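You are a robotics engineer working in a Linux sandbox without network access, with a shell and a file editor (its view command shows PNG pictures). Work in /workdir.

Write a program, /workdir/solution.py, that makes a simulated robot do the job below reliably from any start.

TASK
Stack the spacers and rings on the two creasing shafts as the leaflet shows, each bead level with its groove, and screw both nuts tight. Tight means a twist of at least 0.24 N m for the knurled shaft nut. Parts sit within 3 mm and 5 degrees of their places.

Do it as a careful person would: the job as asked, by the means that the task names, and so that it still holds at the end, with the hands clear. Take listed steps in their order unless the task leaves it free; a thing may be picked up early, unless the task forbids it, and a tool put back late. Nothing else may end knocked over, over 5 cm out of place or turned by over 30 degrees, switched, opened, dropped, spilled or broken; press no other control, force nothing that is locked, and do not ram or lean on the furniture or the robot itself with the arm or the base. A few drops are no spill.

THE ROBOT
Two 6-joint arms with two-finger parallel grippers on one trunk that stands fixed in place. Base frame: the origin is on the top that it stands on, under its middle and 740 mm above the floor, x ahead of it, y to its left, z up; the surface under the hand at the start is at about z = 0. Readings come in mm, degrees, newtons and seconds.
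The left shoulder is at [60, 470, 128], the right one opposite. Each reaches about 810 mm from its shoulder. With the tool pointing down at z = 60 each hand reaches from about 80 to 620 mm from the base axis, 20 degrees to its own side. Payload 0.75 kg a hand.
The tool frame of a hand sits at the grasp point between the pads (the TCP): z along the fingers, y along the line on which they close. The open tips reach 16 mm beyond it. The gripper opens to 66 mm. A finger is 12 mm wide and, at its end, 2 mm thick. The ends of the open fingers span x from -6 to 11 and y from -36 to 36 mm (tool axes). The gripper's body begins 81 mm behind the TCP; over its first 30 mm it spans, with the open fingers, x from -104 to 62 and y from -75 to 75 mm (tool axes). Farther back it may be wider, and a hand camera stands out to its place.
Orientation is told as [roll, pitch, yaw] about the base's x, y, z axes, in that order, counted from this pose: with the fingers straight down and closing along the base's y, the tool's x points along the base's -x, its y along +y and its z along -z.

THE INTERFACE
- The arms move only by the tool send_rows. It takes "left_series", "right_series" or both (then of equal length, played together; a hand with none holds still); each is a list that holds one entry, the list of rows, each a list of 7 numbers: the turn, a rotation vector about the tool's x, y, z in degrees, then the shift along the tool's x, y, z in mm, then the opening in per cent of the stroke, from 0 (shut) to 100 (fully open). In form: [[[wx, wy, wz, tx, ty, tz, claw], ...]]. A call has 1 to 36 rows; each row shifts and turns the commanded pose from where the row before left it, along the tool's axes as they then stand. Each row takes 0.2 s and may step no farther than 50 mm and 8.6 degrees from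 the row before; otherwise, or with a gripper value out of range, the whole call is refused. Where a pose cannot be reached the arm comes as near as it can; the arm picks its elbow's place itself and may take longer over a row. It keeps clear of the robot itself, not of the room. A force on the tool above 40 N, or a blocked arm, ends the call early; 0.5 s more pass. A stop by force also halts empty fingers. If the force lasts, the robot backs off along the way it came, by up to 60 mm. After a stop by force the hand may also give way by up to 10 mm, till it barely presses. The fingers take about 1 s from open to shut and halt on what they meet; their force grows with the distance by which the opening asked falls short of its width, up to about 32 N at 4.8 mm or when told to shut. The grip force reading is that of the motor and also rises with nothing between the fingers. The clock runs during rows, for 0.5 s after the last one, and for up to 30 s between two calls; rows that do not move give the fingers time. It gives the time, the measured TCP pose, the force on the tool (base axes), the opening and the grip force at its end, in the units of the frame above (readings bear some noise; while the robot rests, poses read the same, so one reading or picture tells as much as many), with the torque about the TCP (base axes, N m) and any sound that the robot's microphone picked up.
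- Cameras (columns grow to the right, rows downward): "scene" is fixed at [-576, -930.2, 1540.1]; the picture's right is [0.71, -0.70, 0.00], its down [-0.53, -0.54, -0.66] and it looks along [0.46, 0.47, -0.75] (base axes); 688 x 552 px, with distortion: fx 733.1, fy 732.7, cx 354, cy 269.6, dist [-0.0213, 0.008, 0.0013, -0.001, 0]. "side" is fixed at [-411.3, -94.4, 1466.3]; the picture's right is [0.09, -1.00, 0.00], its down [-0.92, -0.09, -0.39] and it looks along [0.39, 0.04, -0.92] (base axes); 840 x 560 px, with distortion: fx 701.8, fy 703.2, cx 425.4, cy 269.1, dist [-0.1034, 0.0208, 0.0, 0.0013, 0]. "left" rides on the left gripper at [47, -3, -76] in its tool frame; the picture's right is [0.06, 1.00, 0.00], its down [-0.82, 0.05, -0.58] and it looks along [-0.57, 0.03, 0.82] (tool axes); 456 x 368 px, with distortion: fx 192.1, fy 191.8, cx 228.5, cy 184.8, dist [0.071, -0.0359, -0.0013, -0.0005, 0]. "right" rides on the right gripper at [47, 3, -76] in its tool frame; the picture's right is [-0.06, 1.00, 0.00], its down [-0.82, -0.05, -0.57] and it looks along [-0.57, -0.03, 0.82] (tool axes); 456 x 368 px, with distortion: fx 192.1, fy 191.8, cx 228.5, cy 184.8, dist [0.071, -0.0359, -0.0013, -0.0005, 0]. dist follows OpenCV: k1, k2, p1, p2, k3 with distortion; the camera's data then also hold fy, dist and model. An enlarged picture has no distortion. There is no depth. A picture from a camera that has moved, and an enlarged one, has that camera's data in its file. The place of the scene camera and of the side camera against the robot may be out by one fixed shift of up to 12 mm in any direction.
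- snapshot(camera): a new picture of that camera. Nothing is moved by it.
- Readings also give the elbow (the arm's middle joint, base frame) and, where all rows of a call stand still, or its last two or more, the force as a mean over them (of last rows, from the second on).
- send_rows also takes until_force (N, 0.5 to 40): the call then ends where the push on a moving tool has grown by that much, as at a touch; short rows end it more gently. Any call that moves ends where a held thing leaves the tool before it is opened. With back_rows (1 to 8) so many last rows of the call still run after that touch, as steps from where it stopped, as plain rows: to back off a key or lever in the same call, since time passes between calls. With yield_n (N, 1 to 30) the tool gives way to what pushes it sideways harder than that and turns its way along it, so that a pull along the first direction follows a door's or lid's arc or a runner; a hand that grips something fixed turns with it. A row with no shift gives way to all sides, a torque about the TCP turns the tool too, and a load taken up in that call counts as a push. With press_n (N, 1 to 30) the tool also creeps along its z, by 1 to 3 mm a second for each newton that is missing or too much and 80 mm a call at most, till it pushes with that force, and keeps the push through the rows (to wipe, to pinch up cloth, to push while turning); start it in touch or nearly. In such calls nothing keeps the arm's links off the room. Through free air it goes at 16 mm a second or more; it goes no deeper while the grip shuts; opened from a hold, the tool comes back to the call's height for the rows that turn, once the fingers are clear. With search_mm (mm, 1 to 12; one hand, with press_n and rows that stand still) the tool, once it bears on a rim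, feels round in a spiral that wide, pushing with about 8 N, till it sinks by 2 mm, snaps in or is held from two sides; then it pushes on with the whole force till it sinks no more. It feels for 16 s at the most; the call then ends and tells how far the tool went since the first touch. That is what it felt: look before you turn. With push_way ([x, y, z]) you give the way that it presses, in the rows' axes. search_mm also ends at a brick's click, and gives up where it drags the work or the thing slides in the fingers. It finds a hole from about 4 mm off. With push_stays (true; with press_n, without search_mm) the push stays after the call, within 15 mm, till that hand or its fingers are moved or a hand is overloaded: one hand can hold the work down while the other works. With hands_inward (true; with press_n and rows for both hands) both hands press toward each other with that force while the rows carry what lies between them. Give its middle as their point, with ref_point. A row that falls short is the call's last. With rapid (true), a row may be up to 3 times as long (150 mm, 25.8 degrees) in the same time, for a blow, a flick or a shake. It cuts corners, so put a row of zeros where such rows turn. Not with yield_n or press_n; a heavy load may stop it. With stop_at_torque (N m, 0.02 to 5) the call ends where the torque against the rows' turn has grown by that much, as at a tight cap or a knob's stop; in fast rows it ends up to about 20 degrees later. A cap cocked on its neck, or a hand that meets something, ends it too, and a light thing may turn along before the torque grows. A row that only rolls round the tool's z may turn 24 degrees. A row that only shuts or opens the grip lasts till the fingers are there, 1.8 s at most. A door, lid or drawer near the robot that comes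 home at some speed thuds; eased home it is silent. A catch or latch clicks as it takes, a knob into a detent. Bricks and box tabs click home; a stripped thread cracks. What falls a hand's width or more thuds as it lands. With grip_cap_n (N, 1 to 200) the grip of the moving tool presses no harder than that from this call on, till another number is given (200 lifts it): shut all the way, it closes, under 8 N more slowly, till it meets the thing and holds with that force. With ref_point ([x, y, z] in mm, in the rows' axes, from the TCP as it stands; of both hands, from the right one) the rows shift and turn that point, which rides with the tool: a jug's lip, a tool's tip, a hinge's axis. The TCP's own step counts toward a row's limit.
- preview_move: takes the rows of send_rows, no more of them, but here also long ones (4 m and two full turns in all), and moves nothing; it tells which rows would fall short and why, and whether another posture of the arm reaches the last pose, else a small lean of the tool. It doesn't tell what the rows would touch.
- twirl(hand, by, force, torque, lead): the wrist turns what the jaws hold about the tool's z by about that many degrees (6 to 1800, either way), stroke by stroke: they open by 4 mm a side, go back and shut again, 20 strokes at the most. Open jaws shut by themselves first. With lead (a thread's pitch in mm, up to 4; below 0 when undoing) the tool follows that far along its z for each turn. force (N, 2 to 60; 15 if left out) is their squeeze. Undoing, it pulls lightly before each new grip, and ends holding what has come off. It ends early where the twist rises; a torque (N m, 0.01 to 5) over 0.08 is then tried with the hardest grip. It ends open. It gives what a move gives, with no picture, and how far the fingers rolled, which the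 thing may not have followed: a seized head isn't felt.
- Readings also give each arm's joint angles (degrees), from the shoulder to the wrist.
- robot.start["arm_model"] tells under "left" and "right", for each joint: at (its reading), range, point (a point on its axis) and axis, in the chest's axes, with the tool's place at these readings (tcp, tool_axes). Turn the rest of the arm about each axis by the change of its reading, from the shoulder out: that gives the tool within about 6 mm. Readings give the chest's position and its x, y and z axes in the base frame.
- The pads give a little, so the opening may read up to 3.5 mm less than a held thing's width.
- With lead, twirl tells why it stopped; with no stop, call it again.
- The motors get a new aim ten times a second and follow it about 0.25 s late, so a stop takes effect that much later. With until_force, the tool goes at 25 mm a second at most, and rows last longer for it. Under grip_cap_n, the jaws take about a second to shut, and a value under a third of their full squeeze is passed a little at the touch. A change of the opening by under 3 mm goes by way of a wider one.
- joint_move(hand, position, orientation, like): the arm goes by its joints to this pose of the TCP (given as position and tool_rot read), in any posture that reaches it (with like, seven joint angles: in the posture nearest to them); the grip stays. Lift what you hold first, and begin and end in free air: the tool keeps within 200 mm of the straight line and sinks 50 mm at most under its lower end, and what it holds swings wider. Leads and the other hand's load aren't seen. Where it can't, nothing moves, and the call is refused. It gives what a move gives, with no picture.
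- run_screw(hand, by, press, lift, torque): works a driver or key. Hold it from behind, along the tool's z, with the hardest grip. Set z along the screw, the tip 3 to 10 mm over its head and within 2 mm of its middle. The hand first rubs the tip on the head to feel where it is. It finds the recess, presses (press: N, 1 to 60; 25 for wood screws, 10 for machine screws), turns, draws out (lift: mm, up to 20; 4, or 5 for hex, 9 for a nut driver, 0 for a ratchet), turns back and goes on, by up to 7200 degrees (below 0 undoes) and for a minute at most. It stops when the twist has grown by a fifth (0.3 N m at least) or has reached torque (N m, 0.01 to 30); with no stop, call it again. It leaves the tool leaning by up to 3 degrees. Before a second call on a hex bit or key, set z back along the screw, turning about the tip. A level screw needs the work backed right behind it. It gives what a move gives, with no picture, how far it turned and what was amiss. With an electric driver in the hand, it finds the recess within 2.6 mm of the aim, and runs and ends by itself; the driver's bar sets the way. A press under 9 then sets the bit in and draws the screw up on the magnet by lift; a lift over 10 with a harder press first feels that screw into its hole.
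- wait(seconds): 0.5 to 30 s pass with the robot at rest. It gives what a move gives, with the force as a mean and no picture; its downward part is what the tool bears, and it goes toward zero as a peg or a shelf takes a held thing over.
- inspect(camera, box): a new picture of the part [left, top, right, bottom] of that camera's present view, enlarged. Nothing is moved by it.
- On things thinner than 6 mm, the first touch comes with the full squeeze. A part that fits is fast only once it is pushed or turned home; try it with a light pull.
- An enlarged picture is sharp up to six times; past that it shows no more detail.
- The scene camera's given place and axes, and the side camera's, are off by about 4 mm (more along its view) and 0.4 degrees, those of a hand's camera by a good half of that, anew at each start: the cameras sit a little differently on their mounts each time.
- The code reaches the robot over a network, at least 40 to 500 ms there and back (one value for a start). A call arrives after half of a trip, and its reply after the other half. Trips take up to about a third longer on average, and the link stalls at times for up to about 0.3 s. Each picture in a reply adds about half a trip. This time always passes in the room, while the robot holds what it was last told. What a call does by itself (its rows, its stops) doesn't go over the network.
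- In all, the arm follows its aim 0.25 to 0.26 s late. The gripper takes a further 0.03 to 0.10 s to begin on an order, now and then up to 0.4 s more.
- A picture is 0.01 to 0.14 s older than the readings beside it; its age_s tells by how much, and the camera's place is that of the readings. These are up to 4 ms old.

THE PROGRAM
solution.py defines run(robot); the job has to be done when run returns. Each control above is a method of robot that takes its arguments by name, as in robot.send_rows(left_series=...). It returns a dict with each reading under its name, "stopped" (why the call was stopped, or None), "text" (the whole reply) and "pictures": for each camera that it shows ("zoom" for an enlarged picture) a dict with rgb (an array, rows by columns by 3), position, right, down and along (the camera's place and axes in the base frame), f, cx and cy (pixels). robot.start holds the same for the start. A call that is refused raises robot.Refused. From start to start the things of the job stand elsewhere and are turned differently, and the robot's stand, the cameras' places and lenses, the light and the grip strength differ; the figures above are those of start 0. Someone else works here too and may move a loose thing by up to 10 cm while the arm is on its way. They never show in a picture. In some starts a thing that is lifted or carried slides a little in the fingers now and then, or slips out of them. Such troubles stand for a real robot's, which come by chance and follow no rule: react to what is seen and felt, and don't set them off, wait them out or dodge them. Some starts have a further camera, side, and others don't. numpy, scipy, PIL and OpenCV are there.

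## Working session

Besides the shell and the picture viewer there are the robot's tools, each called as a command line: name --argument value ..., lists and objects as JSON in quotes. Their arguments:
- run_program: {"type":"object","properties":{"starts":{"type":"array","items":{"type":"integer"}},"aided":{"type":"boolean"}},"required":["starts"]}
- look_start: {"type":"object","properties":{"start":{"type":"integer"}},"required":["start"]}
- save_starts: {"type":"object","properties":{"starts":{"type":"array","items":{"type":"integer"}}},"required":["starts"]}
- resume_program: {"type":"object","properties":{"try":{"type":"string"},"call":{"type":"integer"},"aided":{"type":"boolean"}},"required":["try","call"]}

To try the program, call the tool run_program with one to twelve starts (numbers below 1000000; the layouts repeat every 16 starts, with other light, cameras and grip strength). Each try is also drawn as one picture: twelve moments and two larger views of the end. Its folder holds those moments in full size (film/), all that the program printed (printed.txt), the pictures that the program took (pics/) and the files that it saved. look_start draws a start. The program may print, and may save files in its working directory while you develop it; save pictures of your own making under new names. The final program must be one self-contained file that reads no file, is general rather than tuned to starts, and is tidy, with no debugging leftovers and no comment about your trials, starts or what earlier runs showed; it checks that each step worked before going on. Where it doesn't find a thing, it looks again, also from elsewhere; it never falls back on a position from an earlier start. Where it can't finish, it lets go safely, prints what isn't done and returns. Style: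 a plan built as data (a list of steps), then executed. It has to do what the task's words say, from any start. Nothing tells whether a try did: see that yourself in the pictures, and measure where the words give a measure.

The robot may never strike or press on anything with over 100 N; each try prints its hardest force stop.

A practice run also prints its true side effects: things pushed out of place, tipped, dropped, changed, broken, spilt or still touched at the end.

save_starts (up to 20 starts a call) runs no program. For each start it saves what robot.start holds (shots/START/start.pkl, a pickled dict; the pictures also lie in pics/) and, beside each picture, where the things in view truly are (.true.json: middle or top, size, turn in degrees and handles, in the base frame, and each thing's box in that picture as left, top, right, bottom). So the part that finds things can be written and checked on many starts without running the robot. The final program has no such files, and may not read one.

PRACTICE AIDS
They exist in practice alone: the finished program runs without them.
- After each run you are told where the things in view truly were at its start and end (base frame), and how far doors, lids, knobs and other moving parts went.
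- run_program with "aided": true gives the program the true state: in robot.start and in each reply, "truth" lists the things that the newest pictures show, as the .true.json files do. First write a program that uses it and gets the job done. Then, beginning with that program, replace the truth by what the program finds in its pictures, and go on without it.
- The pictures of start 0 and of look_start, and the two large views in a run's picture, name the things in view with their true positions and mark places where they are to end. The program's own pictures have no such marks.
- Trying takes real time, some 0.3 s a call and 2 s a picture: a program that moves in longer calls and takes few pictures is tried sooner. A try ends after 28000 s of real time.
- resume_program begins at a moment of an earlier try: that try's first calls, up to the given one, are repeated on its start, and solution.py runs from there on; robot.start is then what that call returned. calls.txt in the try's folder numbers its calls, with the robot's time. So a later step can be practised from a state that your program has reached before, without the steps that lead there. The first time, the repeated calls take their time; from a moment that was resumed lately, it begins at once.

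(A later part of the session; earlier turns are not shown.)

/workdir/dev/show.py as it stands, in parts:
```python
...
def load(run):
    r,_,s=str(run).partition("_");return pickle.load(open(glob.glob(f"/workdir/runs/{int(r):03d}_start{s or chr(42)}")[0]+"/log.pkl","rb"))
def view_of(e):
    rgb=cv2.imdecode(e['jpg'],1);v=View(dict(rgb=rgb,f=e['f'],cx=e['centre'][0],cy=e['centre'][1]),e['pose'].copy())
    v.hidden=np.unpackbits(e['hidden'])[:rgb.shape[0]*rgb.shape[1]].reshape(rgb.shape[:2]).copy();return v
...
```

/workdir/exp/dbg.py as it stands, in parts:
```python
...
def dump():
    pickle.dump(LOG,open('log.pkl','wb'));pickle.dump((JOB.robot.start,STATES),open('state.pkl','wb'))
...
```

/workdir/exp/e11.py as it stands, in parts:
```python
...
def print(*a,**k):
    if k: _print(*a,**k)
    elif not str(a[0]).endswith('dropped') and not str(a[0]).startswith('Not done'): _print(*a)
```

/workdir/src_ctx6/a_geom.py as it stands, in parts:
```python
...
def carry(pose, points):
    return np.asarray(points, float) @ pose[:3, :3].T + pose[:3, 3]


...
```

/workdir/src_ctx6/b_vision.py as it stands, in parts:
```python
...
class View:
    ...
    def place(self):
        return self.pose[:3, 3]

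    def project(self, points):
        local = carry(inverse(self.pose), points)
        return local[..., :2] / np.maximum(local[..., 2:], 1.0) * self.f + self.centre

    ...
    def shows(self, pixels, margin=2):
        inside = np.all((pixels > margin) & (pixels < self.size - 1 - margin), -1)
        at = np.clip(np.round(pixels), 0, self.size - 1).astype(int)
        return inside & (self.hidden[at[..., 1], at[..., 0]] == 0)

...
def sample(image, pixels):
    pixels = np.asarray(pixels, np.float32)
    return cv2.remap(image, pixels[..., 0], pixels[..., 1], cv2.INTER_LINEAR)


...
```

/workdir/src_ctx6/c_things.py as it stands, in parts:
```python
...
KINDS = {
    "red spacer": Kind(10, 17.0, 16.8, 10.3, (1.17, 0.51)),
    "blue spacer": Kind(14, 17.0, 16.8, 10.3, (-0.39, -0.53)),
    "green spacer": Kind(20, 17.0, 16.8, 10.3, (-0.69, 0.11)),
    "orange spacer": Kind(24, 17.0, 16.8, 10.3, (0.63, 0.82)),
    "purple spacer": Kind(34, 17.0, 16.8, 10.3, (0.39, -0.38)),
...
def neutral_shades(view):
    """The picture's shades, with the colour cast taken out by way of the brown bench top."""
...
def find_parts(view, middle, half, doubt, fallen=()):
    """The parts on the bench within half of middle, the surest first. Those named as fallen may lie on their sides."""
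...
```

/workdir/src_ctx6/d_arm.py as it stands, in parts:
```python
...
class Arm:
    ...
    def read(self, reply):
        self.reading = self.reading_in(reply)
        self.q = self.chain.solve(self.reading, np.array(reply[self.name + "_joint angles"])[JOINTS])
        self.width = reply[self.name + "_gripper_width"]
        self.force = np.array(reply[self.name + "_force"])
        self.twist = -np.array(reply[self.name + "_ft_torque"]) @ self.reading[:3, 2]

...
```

```bash
cd /workdir; grep -n -A200 "tighten groove" runs/033_start47/trace.txt | grep -E "roll|level_of|tighten" | tail -60; echo; sed -n '/TROUBLE no brass/,+30p' runs/033_start39/trace.txt | cut -c1-220; grep -B45 "TROUBLE no brass" runs/033_start39/trace.txt | grep -v slide | cut -c1-260
```

```text
538- 615     roll -299.4 22 q5 -148.8 twist 0.0 tcp [175.9 -48.  164.1] w 55.7 False
542- 620     roll 298.7 20 q5 149.3 twist 0.05 tcp [177.6 -48.1 164.6] w 34.3 False
543- 622     roll -299.6 22 q5 -149.3 twist 0.02 tcp [179.2 -44.8 164.2] w 56.4 False
548- 628     roll 298.8 20 q5 149.5 twist 0.06 tcp [176.9 -45.8 166. ] w 34.1 False
549- 630     roll -299.8 22 q5 -149.5 twist -0.01 tcp [176.3 -46.4 166.9] w 56.4 False
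552- 634     roll 299.5 20 q5 149.6 twist 0.05 tcp [177.5 -47.7 164.7] w 34.0 False
553- 636     roll -299.8 22 q5 -149.6 twist 0.02 tcp [178.2 -46.4 164.5] w 56.3 False
557- 641     roll 299.4 20 q5 149.5 twist 0.04 tcp [177.4 -47.4 165.5] w 33.9 False
558- 643     roll -299.6 22 q5 -149.0 twist 0.01 tcp [177.7 -47.1 165.9] w 56.1 False
560- 646     roll 299.6 20 q5 149.6 twist 0.04 tcp [177.5 -47.8 165.3] w 34.1 False
561- 648     roll -299.7 22 q5 -149.3 twist -0.03 tcp [177.6 -46.6 165.9] w 56.5 False
563- 651     roll 299.2 8.5 q5 149.0 twist 0.04 tcp [177.4 -47.  164.9] w 34.5 False
564- 653     roll -299.0 22 q5 -148.8 twist 0.01 tcp [177.5 -46.5 165.8] w 56.2 False
567- 656     roll 299.1 8.5 q5 -91.7 twist -0.15 tcp [179.2 -48.2 165.8] w 34.2 True
568- 658     roll -57.3 22 q5 -150.0 twist 0.0 tcp [179.1 -48.3 165.8] w 56.2 False
573- 664     roll 2 2 q5 -149.4 twist 0.27 tcp [178.7 -47.3 165.5] w 34.4 False
574- 665     roll 2 2 q5 -147.7 twist 0.39 tcp [178.7 -47.3 165.5] w 34.4 False
575- 666     roll 2 2 q5 -146.1 twist 0.4 tcp [178.8 -47.2 165.5] w 34.4 False
576- 667     roll 2 2 q5 -144.1 twist 0.37 tcp [179.  -47.1 165.5] w 34.8 False
577- 668     roll 2 2 q5 -142.5 twist 0.42 tcp [179.2 -47.  165.5] w 34.6 False
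578- 669     roll 2 2 q5 -140.6 twist 0.46 tcp [179.2 -47.1 165.6] w 34.7 False
579- 670     roll 2 2 q5 -138.2 twist 0.4 tcp [179.7 -46.9 165.6] w 34.9 False
580- 671     roll 2 2 q5 -136.1 twist 0.39 tcp [180.2 -46.7 165.5] w 34.9 False
581- 672     roll 2 2 q5 -132.6 twist 0.14 tcp [181.3 -46.6 165.4] w 34.4 False
582- 673     roll 2 2 q5 -130.7 twist 0.16 tcp [181.8 -46.5 165.5] w 34.2 False
583- 674     roll 2 2 q5 -128.4 twist 0.16 tcp [182.6 -46.4 165.6] w 33.6 False
584- 675     roll 2 2 q5 -127.1 twist 0.21 tcp [183.  -46.4 165.6] w 33.6 False
585- 676     roll 2 2 q5 -125.6 twist 0.25 tcp [183.6 -46.6 165.5] w 33.6 False
586- 677     roll 2 2 q5 -123.6 twist 0.28 tcp [184.1 -46.6 165.5] w 33.6 False
587- 679     roll -26.5 22 q5 -147.5 twist -0.04 tcp [177.7 -45.9 165.7] w 55.7 False
590- 683     roll 2 2 q5 -147.4 twist 0.27 tcp [179.2 -47.1 166. ] w 34.3 False
591- 684     roll 2 2 q5 -145.8 twist 0.35 tcp [179.4 -46.9 166.1] w 34.4 False
592- 685     roll 2 2 q5 -144.0 twist 0.41 tcp [179.3 -47.  166.1] w 34.4 False
593- 686     roll 2 2 q5 -142.6 twist 0.46 tcp [179.2 -47.1 166.2] w 34.4 False
594- 687     roll 2 2 q5 -139.9 twist 0.37 tcp [179.7 -46.8 166.2] w 34.4 False
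595- 688     roll 2 2 q5 -138.2 twist 0.45 tcp [179.8 -46.9 166.1] w 34.1 False
596- 689     roll 2 2 q5 -136.4 twist 0.43 tcp [179.9 -47.  166.1] w 34.8 False
597- 690     roll 2 2 q5 -134.0 twist 0.41 tcp [180.4 -46.8 166.1] w 34.9 False
598- 691     roll 2 2 q5 -130.1 twist 0.12 tcp [181.8 -47.  166.1] w 34.1 False
599- 692     roll 2 2 q5 -129.9 twist 0.37 tcp [181.8 -47.  166.1] w 34.1 False
600- 693     roll 2 2 q5 -126.7 twist 0.17 tcp [182.8 -46.9 166.1] w 34.3 False
601- 694     roll 2 2 q5 -125.0 twist 0.19 tcp [183.2 -46.9 166.2] w 33.7 False
602- 695     roll 2 2 q5 -123.3 twist 0.26 tcp [183.7 -46.9 166.2] w 33.8 False
603- 696     roll 2 2 q5 -121.7 twist 0.35 tcp [184.  -47.  166.4] w 33.4 False
604- 698     roll -28.4 22 q5 -147.7 twist 0.01 tcp [178.3 -46.7 166.1] w 55.7 False
607- 702     roll 2 2 q5 -146.8 twist 0.17 tcp [178.7 -47.8 166.4] w 34.5 False
608- 703     roll 2 2 q5 -145.4 twist 0.22 tcp [178.4 -48.  166.5] w 34.5 False
609- 704     roll 2 2 q5 -143.7 twist 0.28 tcp [178.4 -47.9 166.4] w 34.5 False
610- 705     roll 2 2 q5 -142.1 twist 0.39 tcp [178.3 -47.9 166.4] w 34.5 False
611- 706     roll 2 2 q5 -140.4 twist 0.46 tcp [178.3 -47.9 166.5] w 34.5 False
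612- 707     roll 2 2 q5 -138.5 twist 0.5 tcp [178.3 -47.9 166.5] w 34.5 False
613- 708     roll 2 2 q5 -136.4 twist 0.48 tcp [178.3 -48.  166.6] w 34.6 False
614- 709     roll 2 2 q5 -134.4 twist 0.45 tcp [178.4 -48.  166.6] w 34.7 False
615- 710     roll 2 2 q5 -132.7 twist 0.49 tcp [178.5 -47.9 166.7] w 35.1 False
616- 711     roll 2 2 q5 -130.4 twist 0.48 tcp [179.  -47.7 166.7] w 34.8 False
617- 712     roll 2 2 q5 -127.8 twist 0.37 tcp [180.  -47.5 166.9] w 34.8 False
618- 713     roll 2 2 q5 -124.0 twist 0.06 tcp [181.1 -47.6 166.7] w 34.6 False
619- 714     roll 2 2 q5 -123.7 twist 0.37 tcp [181.1 -47.6 166.8] w 34.5 False
620- 715     roll 2 2 q5 -120.6 twist 0.15 tcp [182.2 -47.5 166.6] w 34.3 False
623- 720   #172 level_of knu 0.68 98 [-0.   0.1 -0.   0.2  0.2  0.4] z 148.1

 316 TROUBLE no brass bead ring is in sight
 316 let_go
 318 stack brass bead ring bead
 318 survey
 320   #103 parts [('gre', 0.97, 0, -167), ('knu', 0.95, 258, -227), ('bla', 0.92, 105, -163)]
 321   #104 parts [('gre', 0.98, 0, -167), ('ora', 0.97, 282, 76), ('bla', 0.93, 105, -163), ('bra', 0.92, 69, 148), ('bra/-2', 0.47, -71, 7)]
 322   #105 parts [('knu', 0.94, 159, 325), ('bra', 0.93, 69, 148)]
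 323   #106 parts [('knu', 0.98, 258, -228), ('gre', 0.98, 0, -167), ('bla', 0.95, 105, -164), ('bra/0', 0.49, -69, -397), ('bra/0', 0.46, -71, -143)]
 324   #107 parts [('ora', 0.98, 283, 76), ('gre', 0.97, 0, -167), ('bra', 0.96, 70, 148), ('bla', 0.95, 105, -164), ('bra/0', 0.48, -72, 194), ('bra/-1', 0.46, -72, 136)]
 325   #108 parts [('knu', 0.97, 159, 326), ('bra', 0.96, 70, 148), ('bra/0', 0.49, -72, 177), ('bra/0', 0.49, -72, 142), ('bra/0', 0.46, -73, 238)]
 325 look_over left [ 69.8 148.3   0. ]
 327   #109 parts [('bra', 0.83, 70, 148)]
 327 pick brass bead ring ('left', 0, -88, -75)
 330     slide pick z 79.4 err [ 0.3 -3.8  1.8] [-0.1 -0.4  0. ] F [-1.1 -0.5  4.8] w 65.8
 331   #110 examine bra 0.56 101 [ 0.  -0.2 -0.   0.9 -0.1 -0.9] z -0.7
 331   #111 examine bra 0.57 102 [ 0.4 -1.6  0.   1.2  0.  -0.5] z -0.4
 332     slide pick z 35.9 err [0.1 0.8 0.2] [ 0.1 -0.   0.2] F [-1.6  0.   3.6] w 65.8
 333   #112 examine bra 0.58 102 [-0.2 -0.1 -0.  -0.3  0.5  0.6] z 0.2
 333   #113 examine bra 0.62 101 [-2.2 -0.8  0.  -0.3 -0.  -0.1] z -0.5
 334     slide settle z 33.8 err [ 0.2  1.  -0.7] [-0.1  0.3  0. ] F [0.3 1.6 3.9] w 65.8
 335     slide settle z 33.8 err [-1.4 -0.4 -0.8] [-0.1 -0.1  0. ] F [1.2 0.3 1.3] w 65.8
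 336     slide settle z 33.8 err [-0.3  0.  -0.8] [ 0.1 -0.   0.1] F [ 0.1 -3.8 -4.5] w 65.8
 337     slide pick z 20.8 err [ 1.  -0.1  0.6] [-0.2  0.  -0.4] F [-0.1 -1.2  5. ] w 65.8
 338     slide settle z 17.8 err [0.3 0.  0.9] [ 0.1 -0.  -0.1] F [-0.2 -1.7  4.8] w 65.8
 339     slide settle z 17.8 err [ 0.2  0.3 -0.6] [ 0.1 -0.  -0.1] F [ 0.4 -1.7  3.9] w 65.8
 341     slide pick z 67.1 err [-0.6  2.6 -4.2] [0.  0.7 0. ] F [ 0.2  0.  -9.5] w 52.4
 342   #114 check_load bra 0.78 93 [-0.1 -0.6  0.  -0.1  1.1  0.1] z 45.3
 342 bring_over left bead -75.0718815962287
 343     slide rise z 213.2 err [-0.7  1.7 -1.2] [ 0.  -0.   0.1] F [-0.1 -0.8 -7.7] w 52.4
 345   #115 check_load bra 0.72 93 [-0.1  0.   0.   0.7 -0.   0.2] z 193.6
 346   #116 sight_fixture - 0.64 239 [-0.  -0.1  0.  -0.1  0.3  0.9] z 0.9
 275   #82 check_load pur 0.75 86 [ 0.4 -0.3  0.   0.4 -0.1 -0.2] z 138.4
 279 release right
 283   #83 sight_fixture - 0.7 369 [ 0.1  0.1  0.  -0.5 -0.3  0.4] z 0.4
 284   #84 level_of pur 0.87 93 [ 0.1 -0.  -0.  -0.4 -0.4  1. ] z 72.7
 284 stack brass bead ring bead
 284 survey
 286   #85 parts [('gre', 0.97, 0, -167), ('knu', 0.95, 258, -227), ('bla', 0.92, 105, -163)]
 287   #86 parts [('gre', 0.98, 0, -167), ('ora', 0.97, 282, 76), ('bla', 0.93, 105, -163), ('bra', 0.92, 69, 148)]
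 288   #87 parts [('knu', 0.94, 159, 325), ('bra', 0.93, 69, 148)]
 289   #88 parts [('knu', 0.98, 258, -228), ('gre', 0.98, 0, -167), ('bla', 0.95, 105, -164)]
 290   #89 parts [('ora', 0.98, 283, 76), ('gre', 0.97, 0, -167), ('bra', 0.96, 70, 148), ('bla', 0.95, 105, -164)]
 291   #90 parts [('knu', 0.97, 159, 326), ('bra', 0.96, 70, 148)]
 291 look_over left [210. 160.   0.]
 293   #91 parts [('ora', 0.78, 282, 74)]
 293 look_over left [ 30. 150.   0.]
 295   #92 parts []
 295 look_over left [380. 130.   0.]
 297   #93 parts [('ora', 0.65, 282, 73)]
 297 look_over left [300. 380.   0.]
 299   #94 parts [('knu', 0.83, 158, 322)]
 299 look_over left [-40. 280.   0.]
 301   #95 parts []
 301 look_over left [90.  0.  0.]
 303   #96 parts [('gre', 0.72, 1, -166)]
 303 look_over left [90.  0.  0.]
 305   #97 parts [('gre', 0.79, 1, -167), ('bla', 0.71, 105, -164)]
 305 look_over right [ 210. -160.    0.]
 308   #98 parts [('knu', 0.92, 258, -227), ('bla', 0.82, 104, -163)]
 308 look_over right [  30. -150.    0.]
 310   #99 parts [('gre', 0.94, 0, -167), ('bla', 0.86, 103, -163)]
 310 look_over right [ 380. -130.    0.]
 312   #100 parts []
 312 look_over right [ 300. -380.    0.]
 314   #101 parts []
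 314 look_over right [ -40. -280.    0.]
 316   #102 parts [('gre', 0.92, -1, -168)]
 316 TROUBLE no brass bead ring is in sight
```

```bash
cd /workdir; grep -nE "parts|look_over| pick |stack " runs/033_start39/trace.txt | grep -v slide | cut -c1-260 | head -50; cat dev/show.py
```

```text
24:  45   #18 parts [('gre', 0.97, 0, -167), ('pur', 0.97, 181, -193), ('blu', 0.97, 250, -312), ('knu', 0.95, 258, -227), ('bla', 0.92, 60, -236), ('bla', 0.92, 105, -163)]
25:  46   #19 parts [('gre', 0.98, 0, -167), ('pur', 0.97, 181, -194), ('ora', 0.97, 282, 76), ('bla', 0.93, 105, -163), ('sil', 0.92, 280, -30), ('bra', 0.91, 69, 148)]
26:  47   #20 parts [('red', 0.96, 270, 223), ('knu', 0.94, 159, 325), ('bra', 0.93, 69, 148), ('bra', 0.93, 335, 323)]
27:  48   #21 parts [('blu', 0.99, 251, -313), ('pur', 0.98, 182, -194), ('knu', 0.98, 258, -228), ('gre', 0.98, 0, -167), ('bla', 0.95, 60, -237), ('bla', 0.95, 105, -164)]
28:  49   #22 parts [('pur', 0.98, 182, -194), ('ora', 0.98, 283, 76), ('gre', 0.97, 0, -167), ('sil', 0.96, 280, -30), ('bra', 0.96, 70, 148), ('bla', 0.95, 105, -164)]
29:  50   #23 parts [('knu', 0.97, 159, 326), ('bra', 0.96, 70, 148), ('bra', 0.94, 335, 323), ('red', 0.92, 271, 223)]
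30:  50 stack blue spacer bead
31:  50 look_over right [ 250.7 -312.8   -0. ]
32:  52   #24 parts [('knu', 0.89, 258, -227), ('blu', 0.89, 251, -312)]
33:  52 pick blue spacer ('right', 24, 40, 78)
69:  91 stack red spacer groove
70:  91 look_over left [270.  222.5  -0.1]
71:  94   #34 parts [('ora', 0.81, 283, 73), ('bra', 0.71, 334, 321), ('red', 0.54, 270, 221)]
72:  94 pick red spacer ('left', 24, -35, -78)
102: 127 stack brass bead ring bead
103: 127 look_over left [ 69.8 148.4   0.1]
104: 129   #44 parts [('bla', 0.51, 70, 151)]
105: 129 look_over left [334.2 321.5   0.1]
106: 131   #45 parts [('bra', 0.83, 335, 321)]
107: 131 pick brass bead ring ('left', 12, -13, -75)
139: 166 stack black groove ring groove
140: 166 look_over right [  60.1 -237.2   -0. ]
141: 169   #55 parts [('gre', 0.95, -1, -167), ('bla', 0.89, 104, -164), ('bla', 0.72, 58, -238)]
142: 169 pick black groove ring ('right', 0, 90, 75)
175: 205 stack silver spacer bead
176: 205 look_over right [280.1 -30.2   0. ]
177: 207   #65 parts [('ora', 0.94, 283, 76), ('sil', 0.9, 280, -30)]
178: 207 pick silver spacer ('right', 24, 93, 78)
215: 247 stack purple spacer groove
216: 247 look_over right [ 181.9 -193.9   -0.3]
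217: 249   #75 parts [('pur', 0.93, 181, -194), ('knu', 0.83, 258, -227)]
218: 249 pick purple spacer ('right', 0, 66, 75)
250: 284 stack brass bead ring bead
252: 286   #85 parts [('gre', 0.97, 0, -167), ('knu', 0.95, 258, -227), ('bla', 0.92, 105, -163)]
253: 287   #86 parts [('gre', 0.98, 0, -167), ('ora', 0.97, 282, 76), ('bla', 0.93, 105, -163), ('bra', 0.92, 69, 148)]
254: 288   #87 parts [('knu', 0.94, 159, 325), ('bra', 0.93, 69, 148)]
255: 289   #88 parts [('knu', 0.98, 258, -228), ('gre', 0.98, 0, -167), ('bla', 0.95, 105, -164)]
256: 290   #89 parts [('ora', 0.98, 283, 76), ('gre', 0.97, 0, -167), ('bra', 0.96, 70, 148), ('bla', 0.95, 105, -164)]
257: 291   #90 parts [('knu', 0.97, 159, 326), ('bra', 0.96, 70, 148)]
258: 291 look_over left [210. 160.   0.]
259: 293   #91 parts [('ora', 0.78, 282, 74)]
260: 293 look_over left [ 30. 150.   0.]
261: 295   #92 parts []
262: 295 look_over left [380. 130.   0.]
263: 297   #93 parts [('ora', 0.65, 282, 73)]
264: 297 look_over left [300. 380.   0.]
265: 299   #94 parts [('knu', 0.83, 158, 322)]
266: 299 look_over left [-40. 280.   0.]
267: 301   #95 parts []
268: 301 look_over left [90.  0.  0.]
from common import *
def load(run):
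    r,_,s=str(run).partition("_");return pickle.load(open(glob.glob(f"/workdir/runs/{int(r):03d}_start{s or chr(42)}")[0]+"/log.pkl","rb"))
def view_of(e):
    rgb=cv2.imdecode(e['jpg'],1);v=View(dict(rgb=rgb,f=e['f'],cx=e['centre'][0],cy=e['centre'][1]),e['pose'].copy())
    v.hidden=np.unpackbits(e['hidden'])[:rgb.shape[0]*rgb.shape[1]].reshape(rgb.shape[:2]).copy();return v
def kshape(n): return KINDS[n[:-1]].lying.shape if n[-1]=='/' else KINDS[n].shape
def shape_of(e): return kshape(e['name']) if isinstance(e['name'],str) else fixture_shape(e['name'])
def render(e,i,plain=False):
    v=view_of(e);k=456/v.size[0] if v.size[0]>460 else 1
    k*=1.3
    im=cv2.resize(v.rgb[:,:,::-1],None,fx=k,fy=k,interpolation=cv2.INTER_CUBIC)
    if not plain:
        cs,_=cv2.findContours(cv2.resize(v.hidden,im.shape[1::-1]),cv2.RETR_LIST,cv2.CHAIN_APPROX_SIMPLE);cv2.drawContours(im,cs,-1,(0,0,255),1)
        if e['who']=='parts':
            for n,P,s in e['found']:
                draw(v,kshape(n),P,im,k=k);cv2.putText(im,f'{n[:3]}{s%1:.2f}',tuple((v.project(P[:3,3])*k).astype(int)),0,.45,(255,255,0))
        else: draw(v,shape_of(e),e['fit'],im,k=k)
    cv2.putText(im,f"{i} {e['who']} {e.get('score',0):.2f}",(5,18),0,.6,(0,255,255),2);return im
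if __name__=='__main__':
    L=load(sys.argv[1]);ids=[int(x) for x in sys.argv[2].split(',')]
    sheet([render(L[i],i,len(sys.argv)>3) for i in ids],3)
```

```bash
cd /workdir/dev; python3 show.py 33_39 44,92,109 plain
```

```text
(no output)
```

View /workdir/dev/a.png

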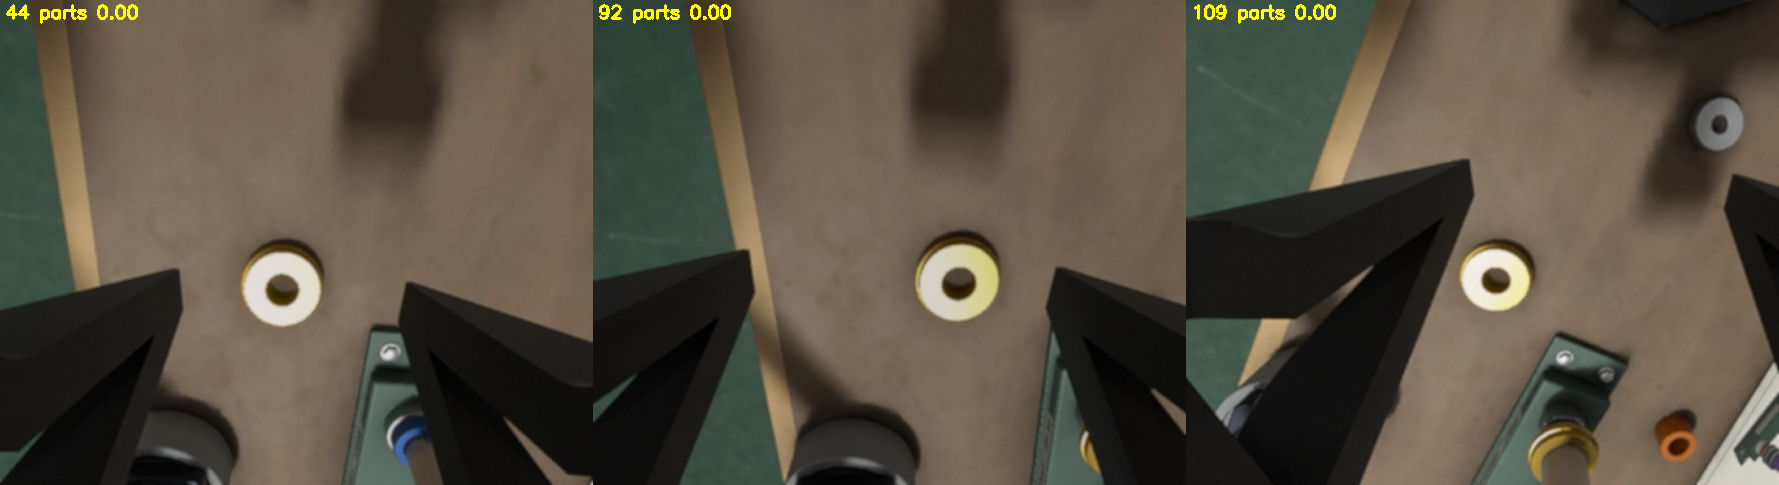

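```bash
cd /workdir/dev; cat common.py | head -40; cat > glare.py <<'EOF'
from show import *
import collections
rows=[]
for d in sorted(glob.glob('/workdir/runs/0[23]*_*')):
    try: L=pickle.load(open(d+'/log.pkl','rb'))
    except Exception: continue
    for i,e in enumerate(L):
        if e['who']!='parts' or not e['found']: continue
        v=view_of(e);col=None
        for n,P,s in e['found']:
            if n[-1]=='/': continue
            if col is None: col=neutral_shades(v)
            px=v.project(carry(P,KINDS[n].standing.skin));px=px[v.shows(px)]
            if len(px)<5: continue
            c=np.median(sample(col,px[None])[0],0);m=np.median(sample(v.rgb,px[None])[0].max(-1))
            rows.append((d.split('/')[-1],i,n,float(s),v.size[0]<460,*c,m,v.rgb.max(),*P[:2,3]))
pickle.dump(rows,open('glare.pkl','wb'));print(len(rows))
EOF
python3 glare.py
```

```text
import time,sys,pickle,json,glob,os
for f in sorted(glob.glob('/workdir/src/[a-y]_*.py')): exec(compile(open(f).read(),f,'exec'))
np.set_printoptions(precision=2,suppress=True,linewidth=200)
STARTS=list(range(32))+[1003,2004,3005,4007]
def start(s): return pickle.load(open(f'/workdir/shots/{s}/start.pkl','rb'))
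def truth(s):
    T={}
    for f in glob.glob(f'/workdir/shots/{s}/pics/*.true.json'):
        for t in json.load(open(f))['things']: T[(t['name'],tuple(t['centre']))]=t
    return list(T.values())
def undist(p,k=1.5):
    K=np.array([[p['f'],0,p['cx']],[0,p['fy'],p['cy']],[0,0,1]]);h,w=p['rgb'].shape[:2]
    N=np.array([[p['f']*k,0,p['cx']*k],[0,p['f']*k,p['cy']*k],[0,0,1]])
    m=cv2.initUndistortRectifyMap(K,p['dist'],None,N,(int(w*k),int(h*k)),cv2.CV_32FC1)
    return dict(p,rgb=cv2.remap(p['rgb'],*m,cv2.INTER_CUBIC),f=p['f']*k,cx=p['cx']*k,cy=p['cy']*k)
def draw(view,shape,pose,im=None,col=(0,255,0),k=1):
    if im is None: im=cv2.resize(view.rgb[:,:,::-1],None,fx=k,fy=k,interpolation=cv2.INTER_CUBIC)
    _,px,n,w=edges_in(view,shape,pose)
    for p in px: cv2.circle(im,tuple(((p+.5)*k*8-4).round().astype(int)),8,col,-1,shift=3)
    return im
def sheet(ims,cols,path='/workdir/dev/a.png'):
    h=max(i.shape[0] for i in ims);w=max(i.shape[1] for i in ims);rows=-(-len(ims)//cols)
    o=np.zeros((rows*h,cols*w,3),np.uint8)
    for k,i in enumerate(ims): o[k//cols*h:k//cols*h+i.shape[0],k%cols*w:k%cols*w+i.shape[1]]=i
    cv2.imwrite(path,o)
5694
```

```bash
cd /workdir/dev; cat > glare2.py <<'EOF'
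import pickle,numpy as np
np.set_printoptions(precision=2,suppress=True,linewidth=200)
R=pickle.load(open('glare.pkl','rb'))
for n in sorted({r[2] for r in R}):
    for hand in (0,1):
        A=np.array([r[5:10] for r in R if r[2]==n and r[4]==hand]);S=np.array([r[3] for r in R if r[2]==n and r[4]==hand])
        print(n[:8].ljust(8),hand,len(A),'bright',np.percentile(A[:,0],[0,1,50,99,100]),'max',np.percentile(A[:,3],[0,50,99,100]),'score',np.percentile(S,[0,1,5,50]))
print()
for r in sorted([r for r in R if r[2].startswith('bla')],key=lambda r:-r[5])[:15]: print(r[:3],np.array(r[3:],float))
print()
for r in sorted([r for r in R if r[2].startswith('bra')],key=lambda r:r[3])[:10]: print(r[:3],np.array(r[3:],float))
print()
for r in sorted([r for r in R if r[4]],key=lambda r:r[3])[:25]: print(r[:3],np.array(r[3:],float))
EOF
python3 glare2.py
```

```text
black gr 0 617 bright [-0.96 -0.82 -0.59  0.26  0.27] max [ 29.5  59.  148.  163. ] score [0.35 0.36 0.4  0.93]
black gr 1 349 bright [-1.14 -1.08 -0.53  0.59  0.66] max [ 21.    63.   226.52 232.  ] score [0.36 0.45 0.59 0.82]
blue spa 0 224 bright [-0.36 -0.32 -0.01  0.34  0.35] max [101.   166.75 246.77 254.  ] score [0.36 0.89 0.94 0.98]
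blue spa 1 76 bright [-0.55 -0.54 -0.41  0.56  0.57] max [ 80.  109.5 255.  255. ] score [0.45 0.52 0.6  0.86]
brass be 0 517 bright [-0.52 -0.51 -0.2   0.52  0.53] max [ 89. 144. 255. 255.] score [0.41 0.49 0.55 0.92]
brass be 1 275 bright [-0.58 -0.49  0.2   0.74  0.79] max [ 78. 216. 255. 255.] score [0.36 0.46 0.57 0.81]
green sp 0 405 bright [-0.37 -0.36 -0.02  0.31  0.34] max [100.5 159.5 253.  253.5] score [0.42 0.9  0.96 0.97]
green sp 1 259 bright [-0.7  -0.66 -0.09  0.44  0.57] max [ 54.  149.5 255.  255. ] score [0.45 0.71 0.78 0.92]
knurled  0 783 bright [-1.   -0.82  0.36  0.73  0.77] max [ 31.  185.5 255.  255. ] score [0.35 0.35 0.39 0.96]
knurled  1 494 bright [-0.23 -0.16  0.53  0.75  0.78] max [ 83.   219.25 255.   255.  ] score [0.36 0.71 0.82 0.9 ]
orange s 0 338 bright [-0.62 -0.48 -0.15  0.57  0.57] max [100.5 171.5 255.  255. ] score [0.41 0.46 0.53 0.96]
orange s 1 235 bright [-0.79 -0.56  0.17  0.58  0.61] max [ 75. 225. 255. 255.] score [0.35 0.38 0.5  0.87]
purple s 0 309 bright [-0.49 -0.49 -0.07  0.42  0.42] max [ 82.5  141.   254.96 255.  ] score [0.36 0.37 0.39 0.97]
purple s 1 171 bright [-0.53 -0.52 -0.26  0.49  0.64] max [ 64.  128.5 255.  255. ] score [0.36 0.43 0.76 0.91]
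red spac 0 162 bright [-0.84 -0.68 -0.35  0.01  0.08] max [ 72.5  149.75 226.39 241.  ] score [0.42 0.6  0.81 0.91]
red spac 1 100 bright [-0.7  -0.7  -0.02  0.29  0.59] max [ 85.5 209.  255.  255. ] score [0.42 0.47 0.55 0.84]
silver s 0 211 bright [-0.9  -0.62  0.34  0.71  0.73] max [ 40.  174.  254.9 255. ] score [0.35 0.35 0.37 0.94]
silver s 1 169 bright [-0.15 -0.11  0.58  0.73  0.78] max [108. 236. 255. 255.] score [0.36 0.37 0.71 0.89]

('033_start39', 44, 'black groove ring') [  0.51   1.     0.66   0.05   0.06 226.   229.    69.62 151.49]
('020_start14', 97, 'black groove ring') [  0.55   1.     0.64   0.02   0.01 228.   231.   123.05 180.77]
('020_start14', 152, 'black groove ring') [  0.57   1.     0.63   0.01   0.01 232.   237.    10.43 128.52]
('027_start22', 121, 'black groove ring') [  0.57   1.     0.59   0.02   0.04 222.   235.    69.11 157.88]
('025_start22', 55, 'black groove ring') [  0.41   1.     0.59   0.01   0.07 207.   219.    66.47 162.97]
('027_start22', 42, 'black groove ring') [  0.51   1.     0.59   0.02   0.04 225.   237.    70.35 157.19]
('025_start22', 92, 'black groove ring') [  0.51   1.     0.58   0.02   0.04 229.   239.    68.83 157.59]
('025_start22', 168, 'black groove ring') [  0.51   1.     0.58   0.02   0.04 227.   238.    68.87 157.76]
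('027_start22', 68, 'black groove ring') [  0.4    1.     0.56   0.02   0.07 218.   233.    66.62 160.77]
('025_start22', 188, 'black groove ring') [  0.36   1.     0.56   0.03   0.08 210.   229.    66.62 160.87]
('025_start22', 149, 'black groove ring') [  0.53   1.     0.56   0.02   0.05 219.5  232.    69.16 156.94]
('027_start22', 158, 'black groove ring') [  0.45   1.     0.55   0.03   0.06 210.   222.    66.31 162.43]
('025_start22', 207, 'black groove ring') [  0.45   1.     0.55   0.02   0.06 207.   218.    66.13 162.66]
('027_start22', 86, 'black groove ring') [  0.52   1.     0.55   0.03   0.06 221.   237.    66.47 162.5 ]
('025_start22', 131, 'black groove ring') [  0.46   1.     0.55   0.03   0.06 209.   220.    66.4  162.29]

('024_start11', 44, 'brass bead ring') [  0.36   1.     0.79  -0.04  -0.01 252.   255.    77.94 171.38]
('029_start27', 18, 'brass bead ring') [  0.41   0.    -0.26   0.3    0.82 103.   255.    66.3  161.13]
('031_start27', 18, 'brass bead ring') [  0.41   0.    -0.27   0.31   0.82 101.   255.    66.34 161.17]
('027_start22', 86, 'brass bead ring') [  0.41   1.    -0.49   0.32   0.85  92.   237.    36.43 272.26]
('029_start27', 19, 'brass bead ring') [  0.42   0.    -0.22   0.3    0.81 103.   255.    66.39 161.21]
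('031_start27', 19, 'brass bead ring') [  0.42   0.    -0.22   0.3    0.82 102.   255.    66.43 161.21]
('024_start15', 84, 'brass bead ring') [  0.44   1.    -0.58   0.31   0.84  88.   255.    10.83 302.45]
('031_start27', 107, 'brass bead ring') [  0.47   1.    -0.26   0.32   0.85 104.   227.   108.66 360.71]
('027_start22', 126, 'brass bead ring') [  0.48   1.     0.22   0.26   0.85 198.5  237.    66.67 155.44]
('029_start29', 19, 'brass bead ring') [  0.48   0.    -0.3    0.3    0.81 101.   255.    72.06 323.41]

('033_start43', 46, 'orange spacer') [  0.35   1.    -0.56   0.82   1.06 106.5  230.   278.03  92.23]
('024_start11', 44, 'brass bead ring') [  0.36   1.     0.79  -0.04  -0.01 252.   255.    77.94 171.38]
('025_start22', 188, 'black groove ring') [  0.36   1.     0.56   0.03   0.08 210.   229.    66.62 160.87]
('020_start14', 157, 'knurled nut') [  0.36   1.    -0.14   0.01   0.02 110.   255.   227.53  72.32]
('025_start22', 24, 'silver spacer') [   0.36    1.     -0.15    0.02    0.02  113.5   255.     63.41 -166.94]
('020_start4', 144, 'silver spacer') [   0.36    1.      0.47    0.      0.02  200.5   255.     85.02 -159.94]
('024_start20', 77, 'purple spacer') [   0.36    1.      0.64   -0.04   -0.02  252.    255.     98.15 -185.7 ]
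('020_start4', 145, 'silver spacer') [   0.37    1.      0.47    0.      0.01  235.5   255.     85.26 -160.32]
('023_start9', 128, 'orange spacer') [  0.37   1.    -0.56   0.75   0.98 105.   255.   189.15 316.79]
('020_start14', 118, 'orange spacer') [  0.38   1.     0.56   0.1    0.35 226.   232.   158.06 302.52]
('025_start24', 62, 'silver spacer') [  0.38   1.     0.18   0.01   0.01 118.   255.   274.99  83.12]
('031_start27', 120, 'orange spacer') [  0.38   1.    -0.79   0.75   0.79  75.   255.   289.68  87.7 ]
('027_start24', 56, 'orange spacer') [  0.4    1.     0.25   0.16   0.78 255.   255.   153.48 287.71]
('027_start22', 68, 'black groove ring') [  0.4    1.     0.56   0.02   0.07 218.   233.    66.62 160.77]
('033_start35', 83, 'orange spacer') [  0.41   1.    -0.63   0.82   1.08  91.   249.   270.78  12.37]
('022_start13', 54, 'purple spacer') [   0.41    1.      0.53   -0.     -0.    248.    255.    -31.82 -229.39]
('020_start6', 24, 'silver spacer') [   0.41    1.     -0.14    0.01    0.01  117.    255.     73.88 -176.11]
('027_start22', 86, 'brass bead ring') [  0.41   1.    -0.49   0.32   0.85  92.   237.    36.43 272.26]
('025_start22', 55, 'black groove ring') [  0.41   1.     0.59   0.01   0.07 207.   219.    66.47 162.97]
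('020_start14', 156, 'silver spacer') [   0.42    1.      0.6     0.03    0.03  236.    244.      4.71 -144.77]
('024_start12', 34, 'red spacer') [  0.42   1.    -0.69   1.24   0.52  92.5  255.   104.18 -36.6 ]
('020_start13', 54, 'purple spacer') [   0.43    1.     -0.51    0.41   -0.41   95.    255.    206.42 -232.84]
('024_start15', 84, 'brass bead ring') [  0.44   1.    -0.58   0.31   0.84  88.   255.    10.83 302.45]
('025_start22', 207, 'black groove ring') [  0.45   1.     0.55   0.02   0.06 207.   218.    66.13 162.66]
('025_start23', 250, 'blue spacer') [   0.45    1.      0.56    0.03    0.05  255.    255.    263.11 -209.24]
```

```bash
cd /workdir/dev; nproc; cat > glare3.py <<'EOF'
import os;os.environ['OMP_NUM_THREADS']='1';os.environ['OPENBLAS_NUM_THREADS']='1'
from show import *
import multiprocessing as mp
cv2.setNumThreads(1)
def old(kind, colour, rgb):
    return like(kind,colour,np.clip((rgb.max(-1) - 225.0) / 25, 0, 1),None)
def like(kind,colour,glare,dark):
    tint = colour[..., 1:]
    size = np.linalg.norm(kind.tint)
    share = np.clip(tint @ kind.tint / max(size, 0.2) ** 2, 0.55 * (1 - glare), 1.5)
    miss = np.linalg.norm(tint - share[..., None] * kind.tint, axis=-1) / (0.13 + 0.07 * size + 0.1 * glare)
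    fits = np.exp(-0.5 * miss ** 4)
    if kind is KINDS["black groove ring"]:
        fits *= 1 - glare if dark is None else dark
    return fits.astype(np.float32)
def new(kind, colour, rgb):
    top=rgb.max(-1).astype(np.float32)
    white=max(float(top.max()),215.0)
    return like(kind,colour,np.clip((top - white+35) / 25, 0, 1),np.clip((0.5-colour[...,0])/0.2,0,1))
def job(d):
    global likeness
    try: L=pickle.load(open(d+'/log.pkl','rb'))
    except Exception: return []
    T=[];out=[]
    for i,e in enumerate(L):
        if e['who']!='parts': continue
        v=view_of(e)
        if v.size[0]>460:
            T+=[(n,P[:2,3]) for n,P,s in e['found'] if s>0.85]
            continue
        if v.rgb.max()<190: continue
        res=[]
        for f in (old,new):
            likeness=f
            res.append([(p.name,round(float(p.score),2),p.place[:2].round()) for p in find_parts(v,e['middle'],e['half'],e['doubt'])])
        out.append((d.split('/')[-1],i,list(T),res))
    return out
if __name__=='__main__':
    D=sorted(glob.glob('/workdir/runs/02[0-9]_*')+glob.glob('/workdir/runs/03[23]_*'))
    with mp.Pool() as p: R=sum(p.map(job,D,1),[])
    pickle.dump(R,open('glare3.pkl','wb'));print(len(R))
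EOF
time timeout 570 python3 glare3.py
```

```text
2
real	9m30.018s
user	0m0.627s
sys	0m0.107s
```

```bash
cd /workdir/dev; pkill -f glare3.py; ls -d ../runs/02[0-9]_* ../runs/03[23]_* | wc -l; cat > t.py <<'EOF'
exec(open('glare3.py').read().split("if __name__")[0])
t=time.time();R=job('/workdir/runs/033_start39');print(len(R),time.time()-t)
for r in R: print(r[1],r[3])
EOF
timeout 300 python3 t.py | cut -c1-330
```

```text
59
24 38.15389323234558
24 [[('knurled nut', 0.89, array([ 258., -227.])), ('blue spacer', 0.89, array([ 251., -312.]))], [('knurled nut', 0.89, array([ 258., -227.])), ('blue spacer', 0.89, array([ 251., -312.]))]]
34 [[('orange spacer', 0.81, array([283.,  73.])), ('brass bead ring', 0.71, array([334., 321.])), ('red spacer', 0.54, array([270., 221.]))], [('orange spacer', 0.81, array([283.,  73.])), ('brass bead ring', 0.71, array([334., 321.])), ('red spacer', 0.54, array([270., 221.]))]]
44 [[('black groove ring', 0.51, array([ 70., 151.]))], [('black groove ring', 0.51, array([ 70., 151.]))]]
45 [[('brass bead ring', 0.83, array([335., 321.]))], [('brass bead ring', 0.83, array([335., 321.]))]]
55 [[('green spacer', 0.95, array([  -1., -167.])), ('black groove ring', 0.89, array([ 104., -164.])), ('black groove ring', 0.72, array([  58., -238.]))], [('green spacer', 0.95, array([  -1., -167.])), ('black groove ring', 0.89, array([ 104., -164.])), ('black groove ring', 0.72, array([  58., -238.]))]]
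65 [[('orange spacer', 0.94, array([283.,  76.])), ('silver spacer', 0.9, array([280., -30.]))], [('orange spacer', 0.94, array([283.,  76.])), ('silver spacer', 0.9, array([280., -30.]))]]
75 [[('purple spacer', 0.93, array([ 181., -194.])), ('knurled nut', 0.83, array([ 258., -227.]))], [('purple spacer', 0.93, array([ 181., -194.])), ('knurled nut', 0.83, array([ 258., -227.]))]]
91 [[('orange spacer', 0.78, array([282.,  74.]))], [('orange spacer', 0.78, array([282.,  74.]))]]
92 [[], []]
93 [[('orange spacer', 0.65, array([282.,  73.]))], [('orange spacer', 0.65, array([282.,  73.]))]]
94 [[('knurled nut', 0.83, array([158., 322.]))], [('knurled nut', 0.83, array([158., 322.]))]]
96 [[('green spacer', 0.72, array([   1., -166.]))], [('green spacer', 0.72, array([   1., -166.]))]]
97 [[('green spacer', 0.79, array([   1., -167.])), ('black groove ring', 0.71, array([ 105., -164.]))], [('green spacer', 0.79, array([   1., -167.])), ('black groove ring', 0.71, array([ 105., -164.]))]]
98 [[('knurled nut', 0.92, array([ 258., -227.])), ('black groove ring', 0.82, array([ 104., -163.]))], [('knurled nut', 0.92, array([ 258., -227.])), ('black groove ring', 0.82, array([ 104., -163.]))]]
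99 [[('green spacer', 0.94, array([  -0., -167.])), ('black groove ring', 0.86, array([ 103., -163.]))], [('green spacer', 0.94, array([  -0., -167.])), ('black groove ring', 0.86, array([ 103., -163.]))]]
100 [[], []]
101 [[], []]
102 [[('green spacer', 0.92, array([  -1., -168.]))], [('green spacer', 0.92, array([  -1., -168.]))]]
109 [[('brass bead ring', 0.83, array([ 70., 148.]))], [('brass bead ring', 0.83, array([ 70., 148.]))]]
121 [[('green spacer', 0.93, array([  -0., -167.])), ('knurled nut', 0.9, array([ 257., -227.])), ('black groove ring', 0.82, array([ 104., -163.]))], [('green spacer', 0.93, array([  -0., -167.])), ('knurled nut', 0.9, array([ 257., -227.])), ('black groove ring', 0.82, array([ 104., -163.]))]]
131 [[('orange spacer', 0.77, array([282.,  74.]))], [('orange spacer', 0.77, array([282.,  74.]))]]
141 [[('green spacer', 0.92, array([  -1., -167.]))], [('green spacer', 0.92, array([  -1., -167.]))]]
151 [[('knurled nut', 0.81, array([158., 325.]))], [('knurled nut', 0.81, array([158., 325.]))]]
174 [[('knurled nut', 0.92, array([ 258., -227.]))], [('knurled nut', 0.92, array([ 258., -227.]))]]
```

```bash
cd /workdir/dev; sed -i 's/^    global likeness/    import common/; s/            likeness=f/            common.likeness=f/' glare3.py; timeout 300 python3 t.py | grep -E "^(44|92|109) " | cut -c1-330; (nohup python3 glare3.py > glare3.log 2>&1 &)
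```

```text
44 [[('black groove ring', 0.51, array([ 70., 151.]))], [('brass bead ring', 0.87, array([ 70., 149.]))]]
92 [[], [('brass bead ring', 0.86, array([ 70., 149.]))]]
109 [[('brass bead ring', 0.83, array([ 70., 148.]))], [('brass bead ring', 0.84, array([ 70., 148.]))]]
```

```bash
cd /workdir/dev; sleep 570; cat glare3.log; ps aux | grep glare3 | head
```

```text
agent     7762  0.0  0.0   4320  2680 ?        S    00:28   0:00 grep glare3
```

```bash
cd /workdir/dev; for i in $(seq 56); do pgrep -f glare3.py >/dev/null || break; sleep 10; done; cat glare3.log
```

```text
1272
```

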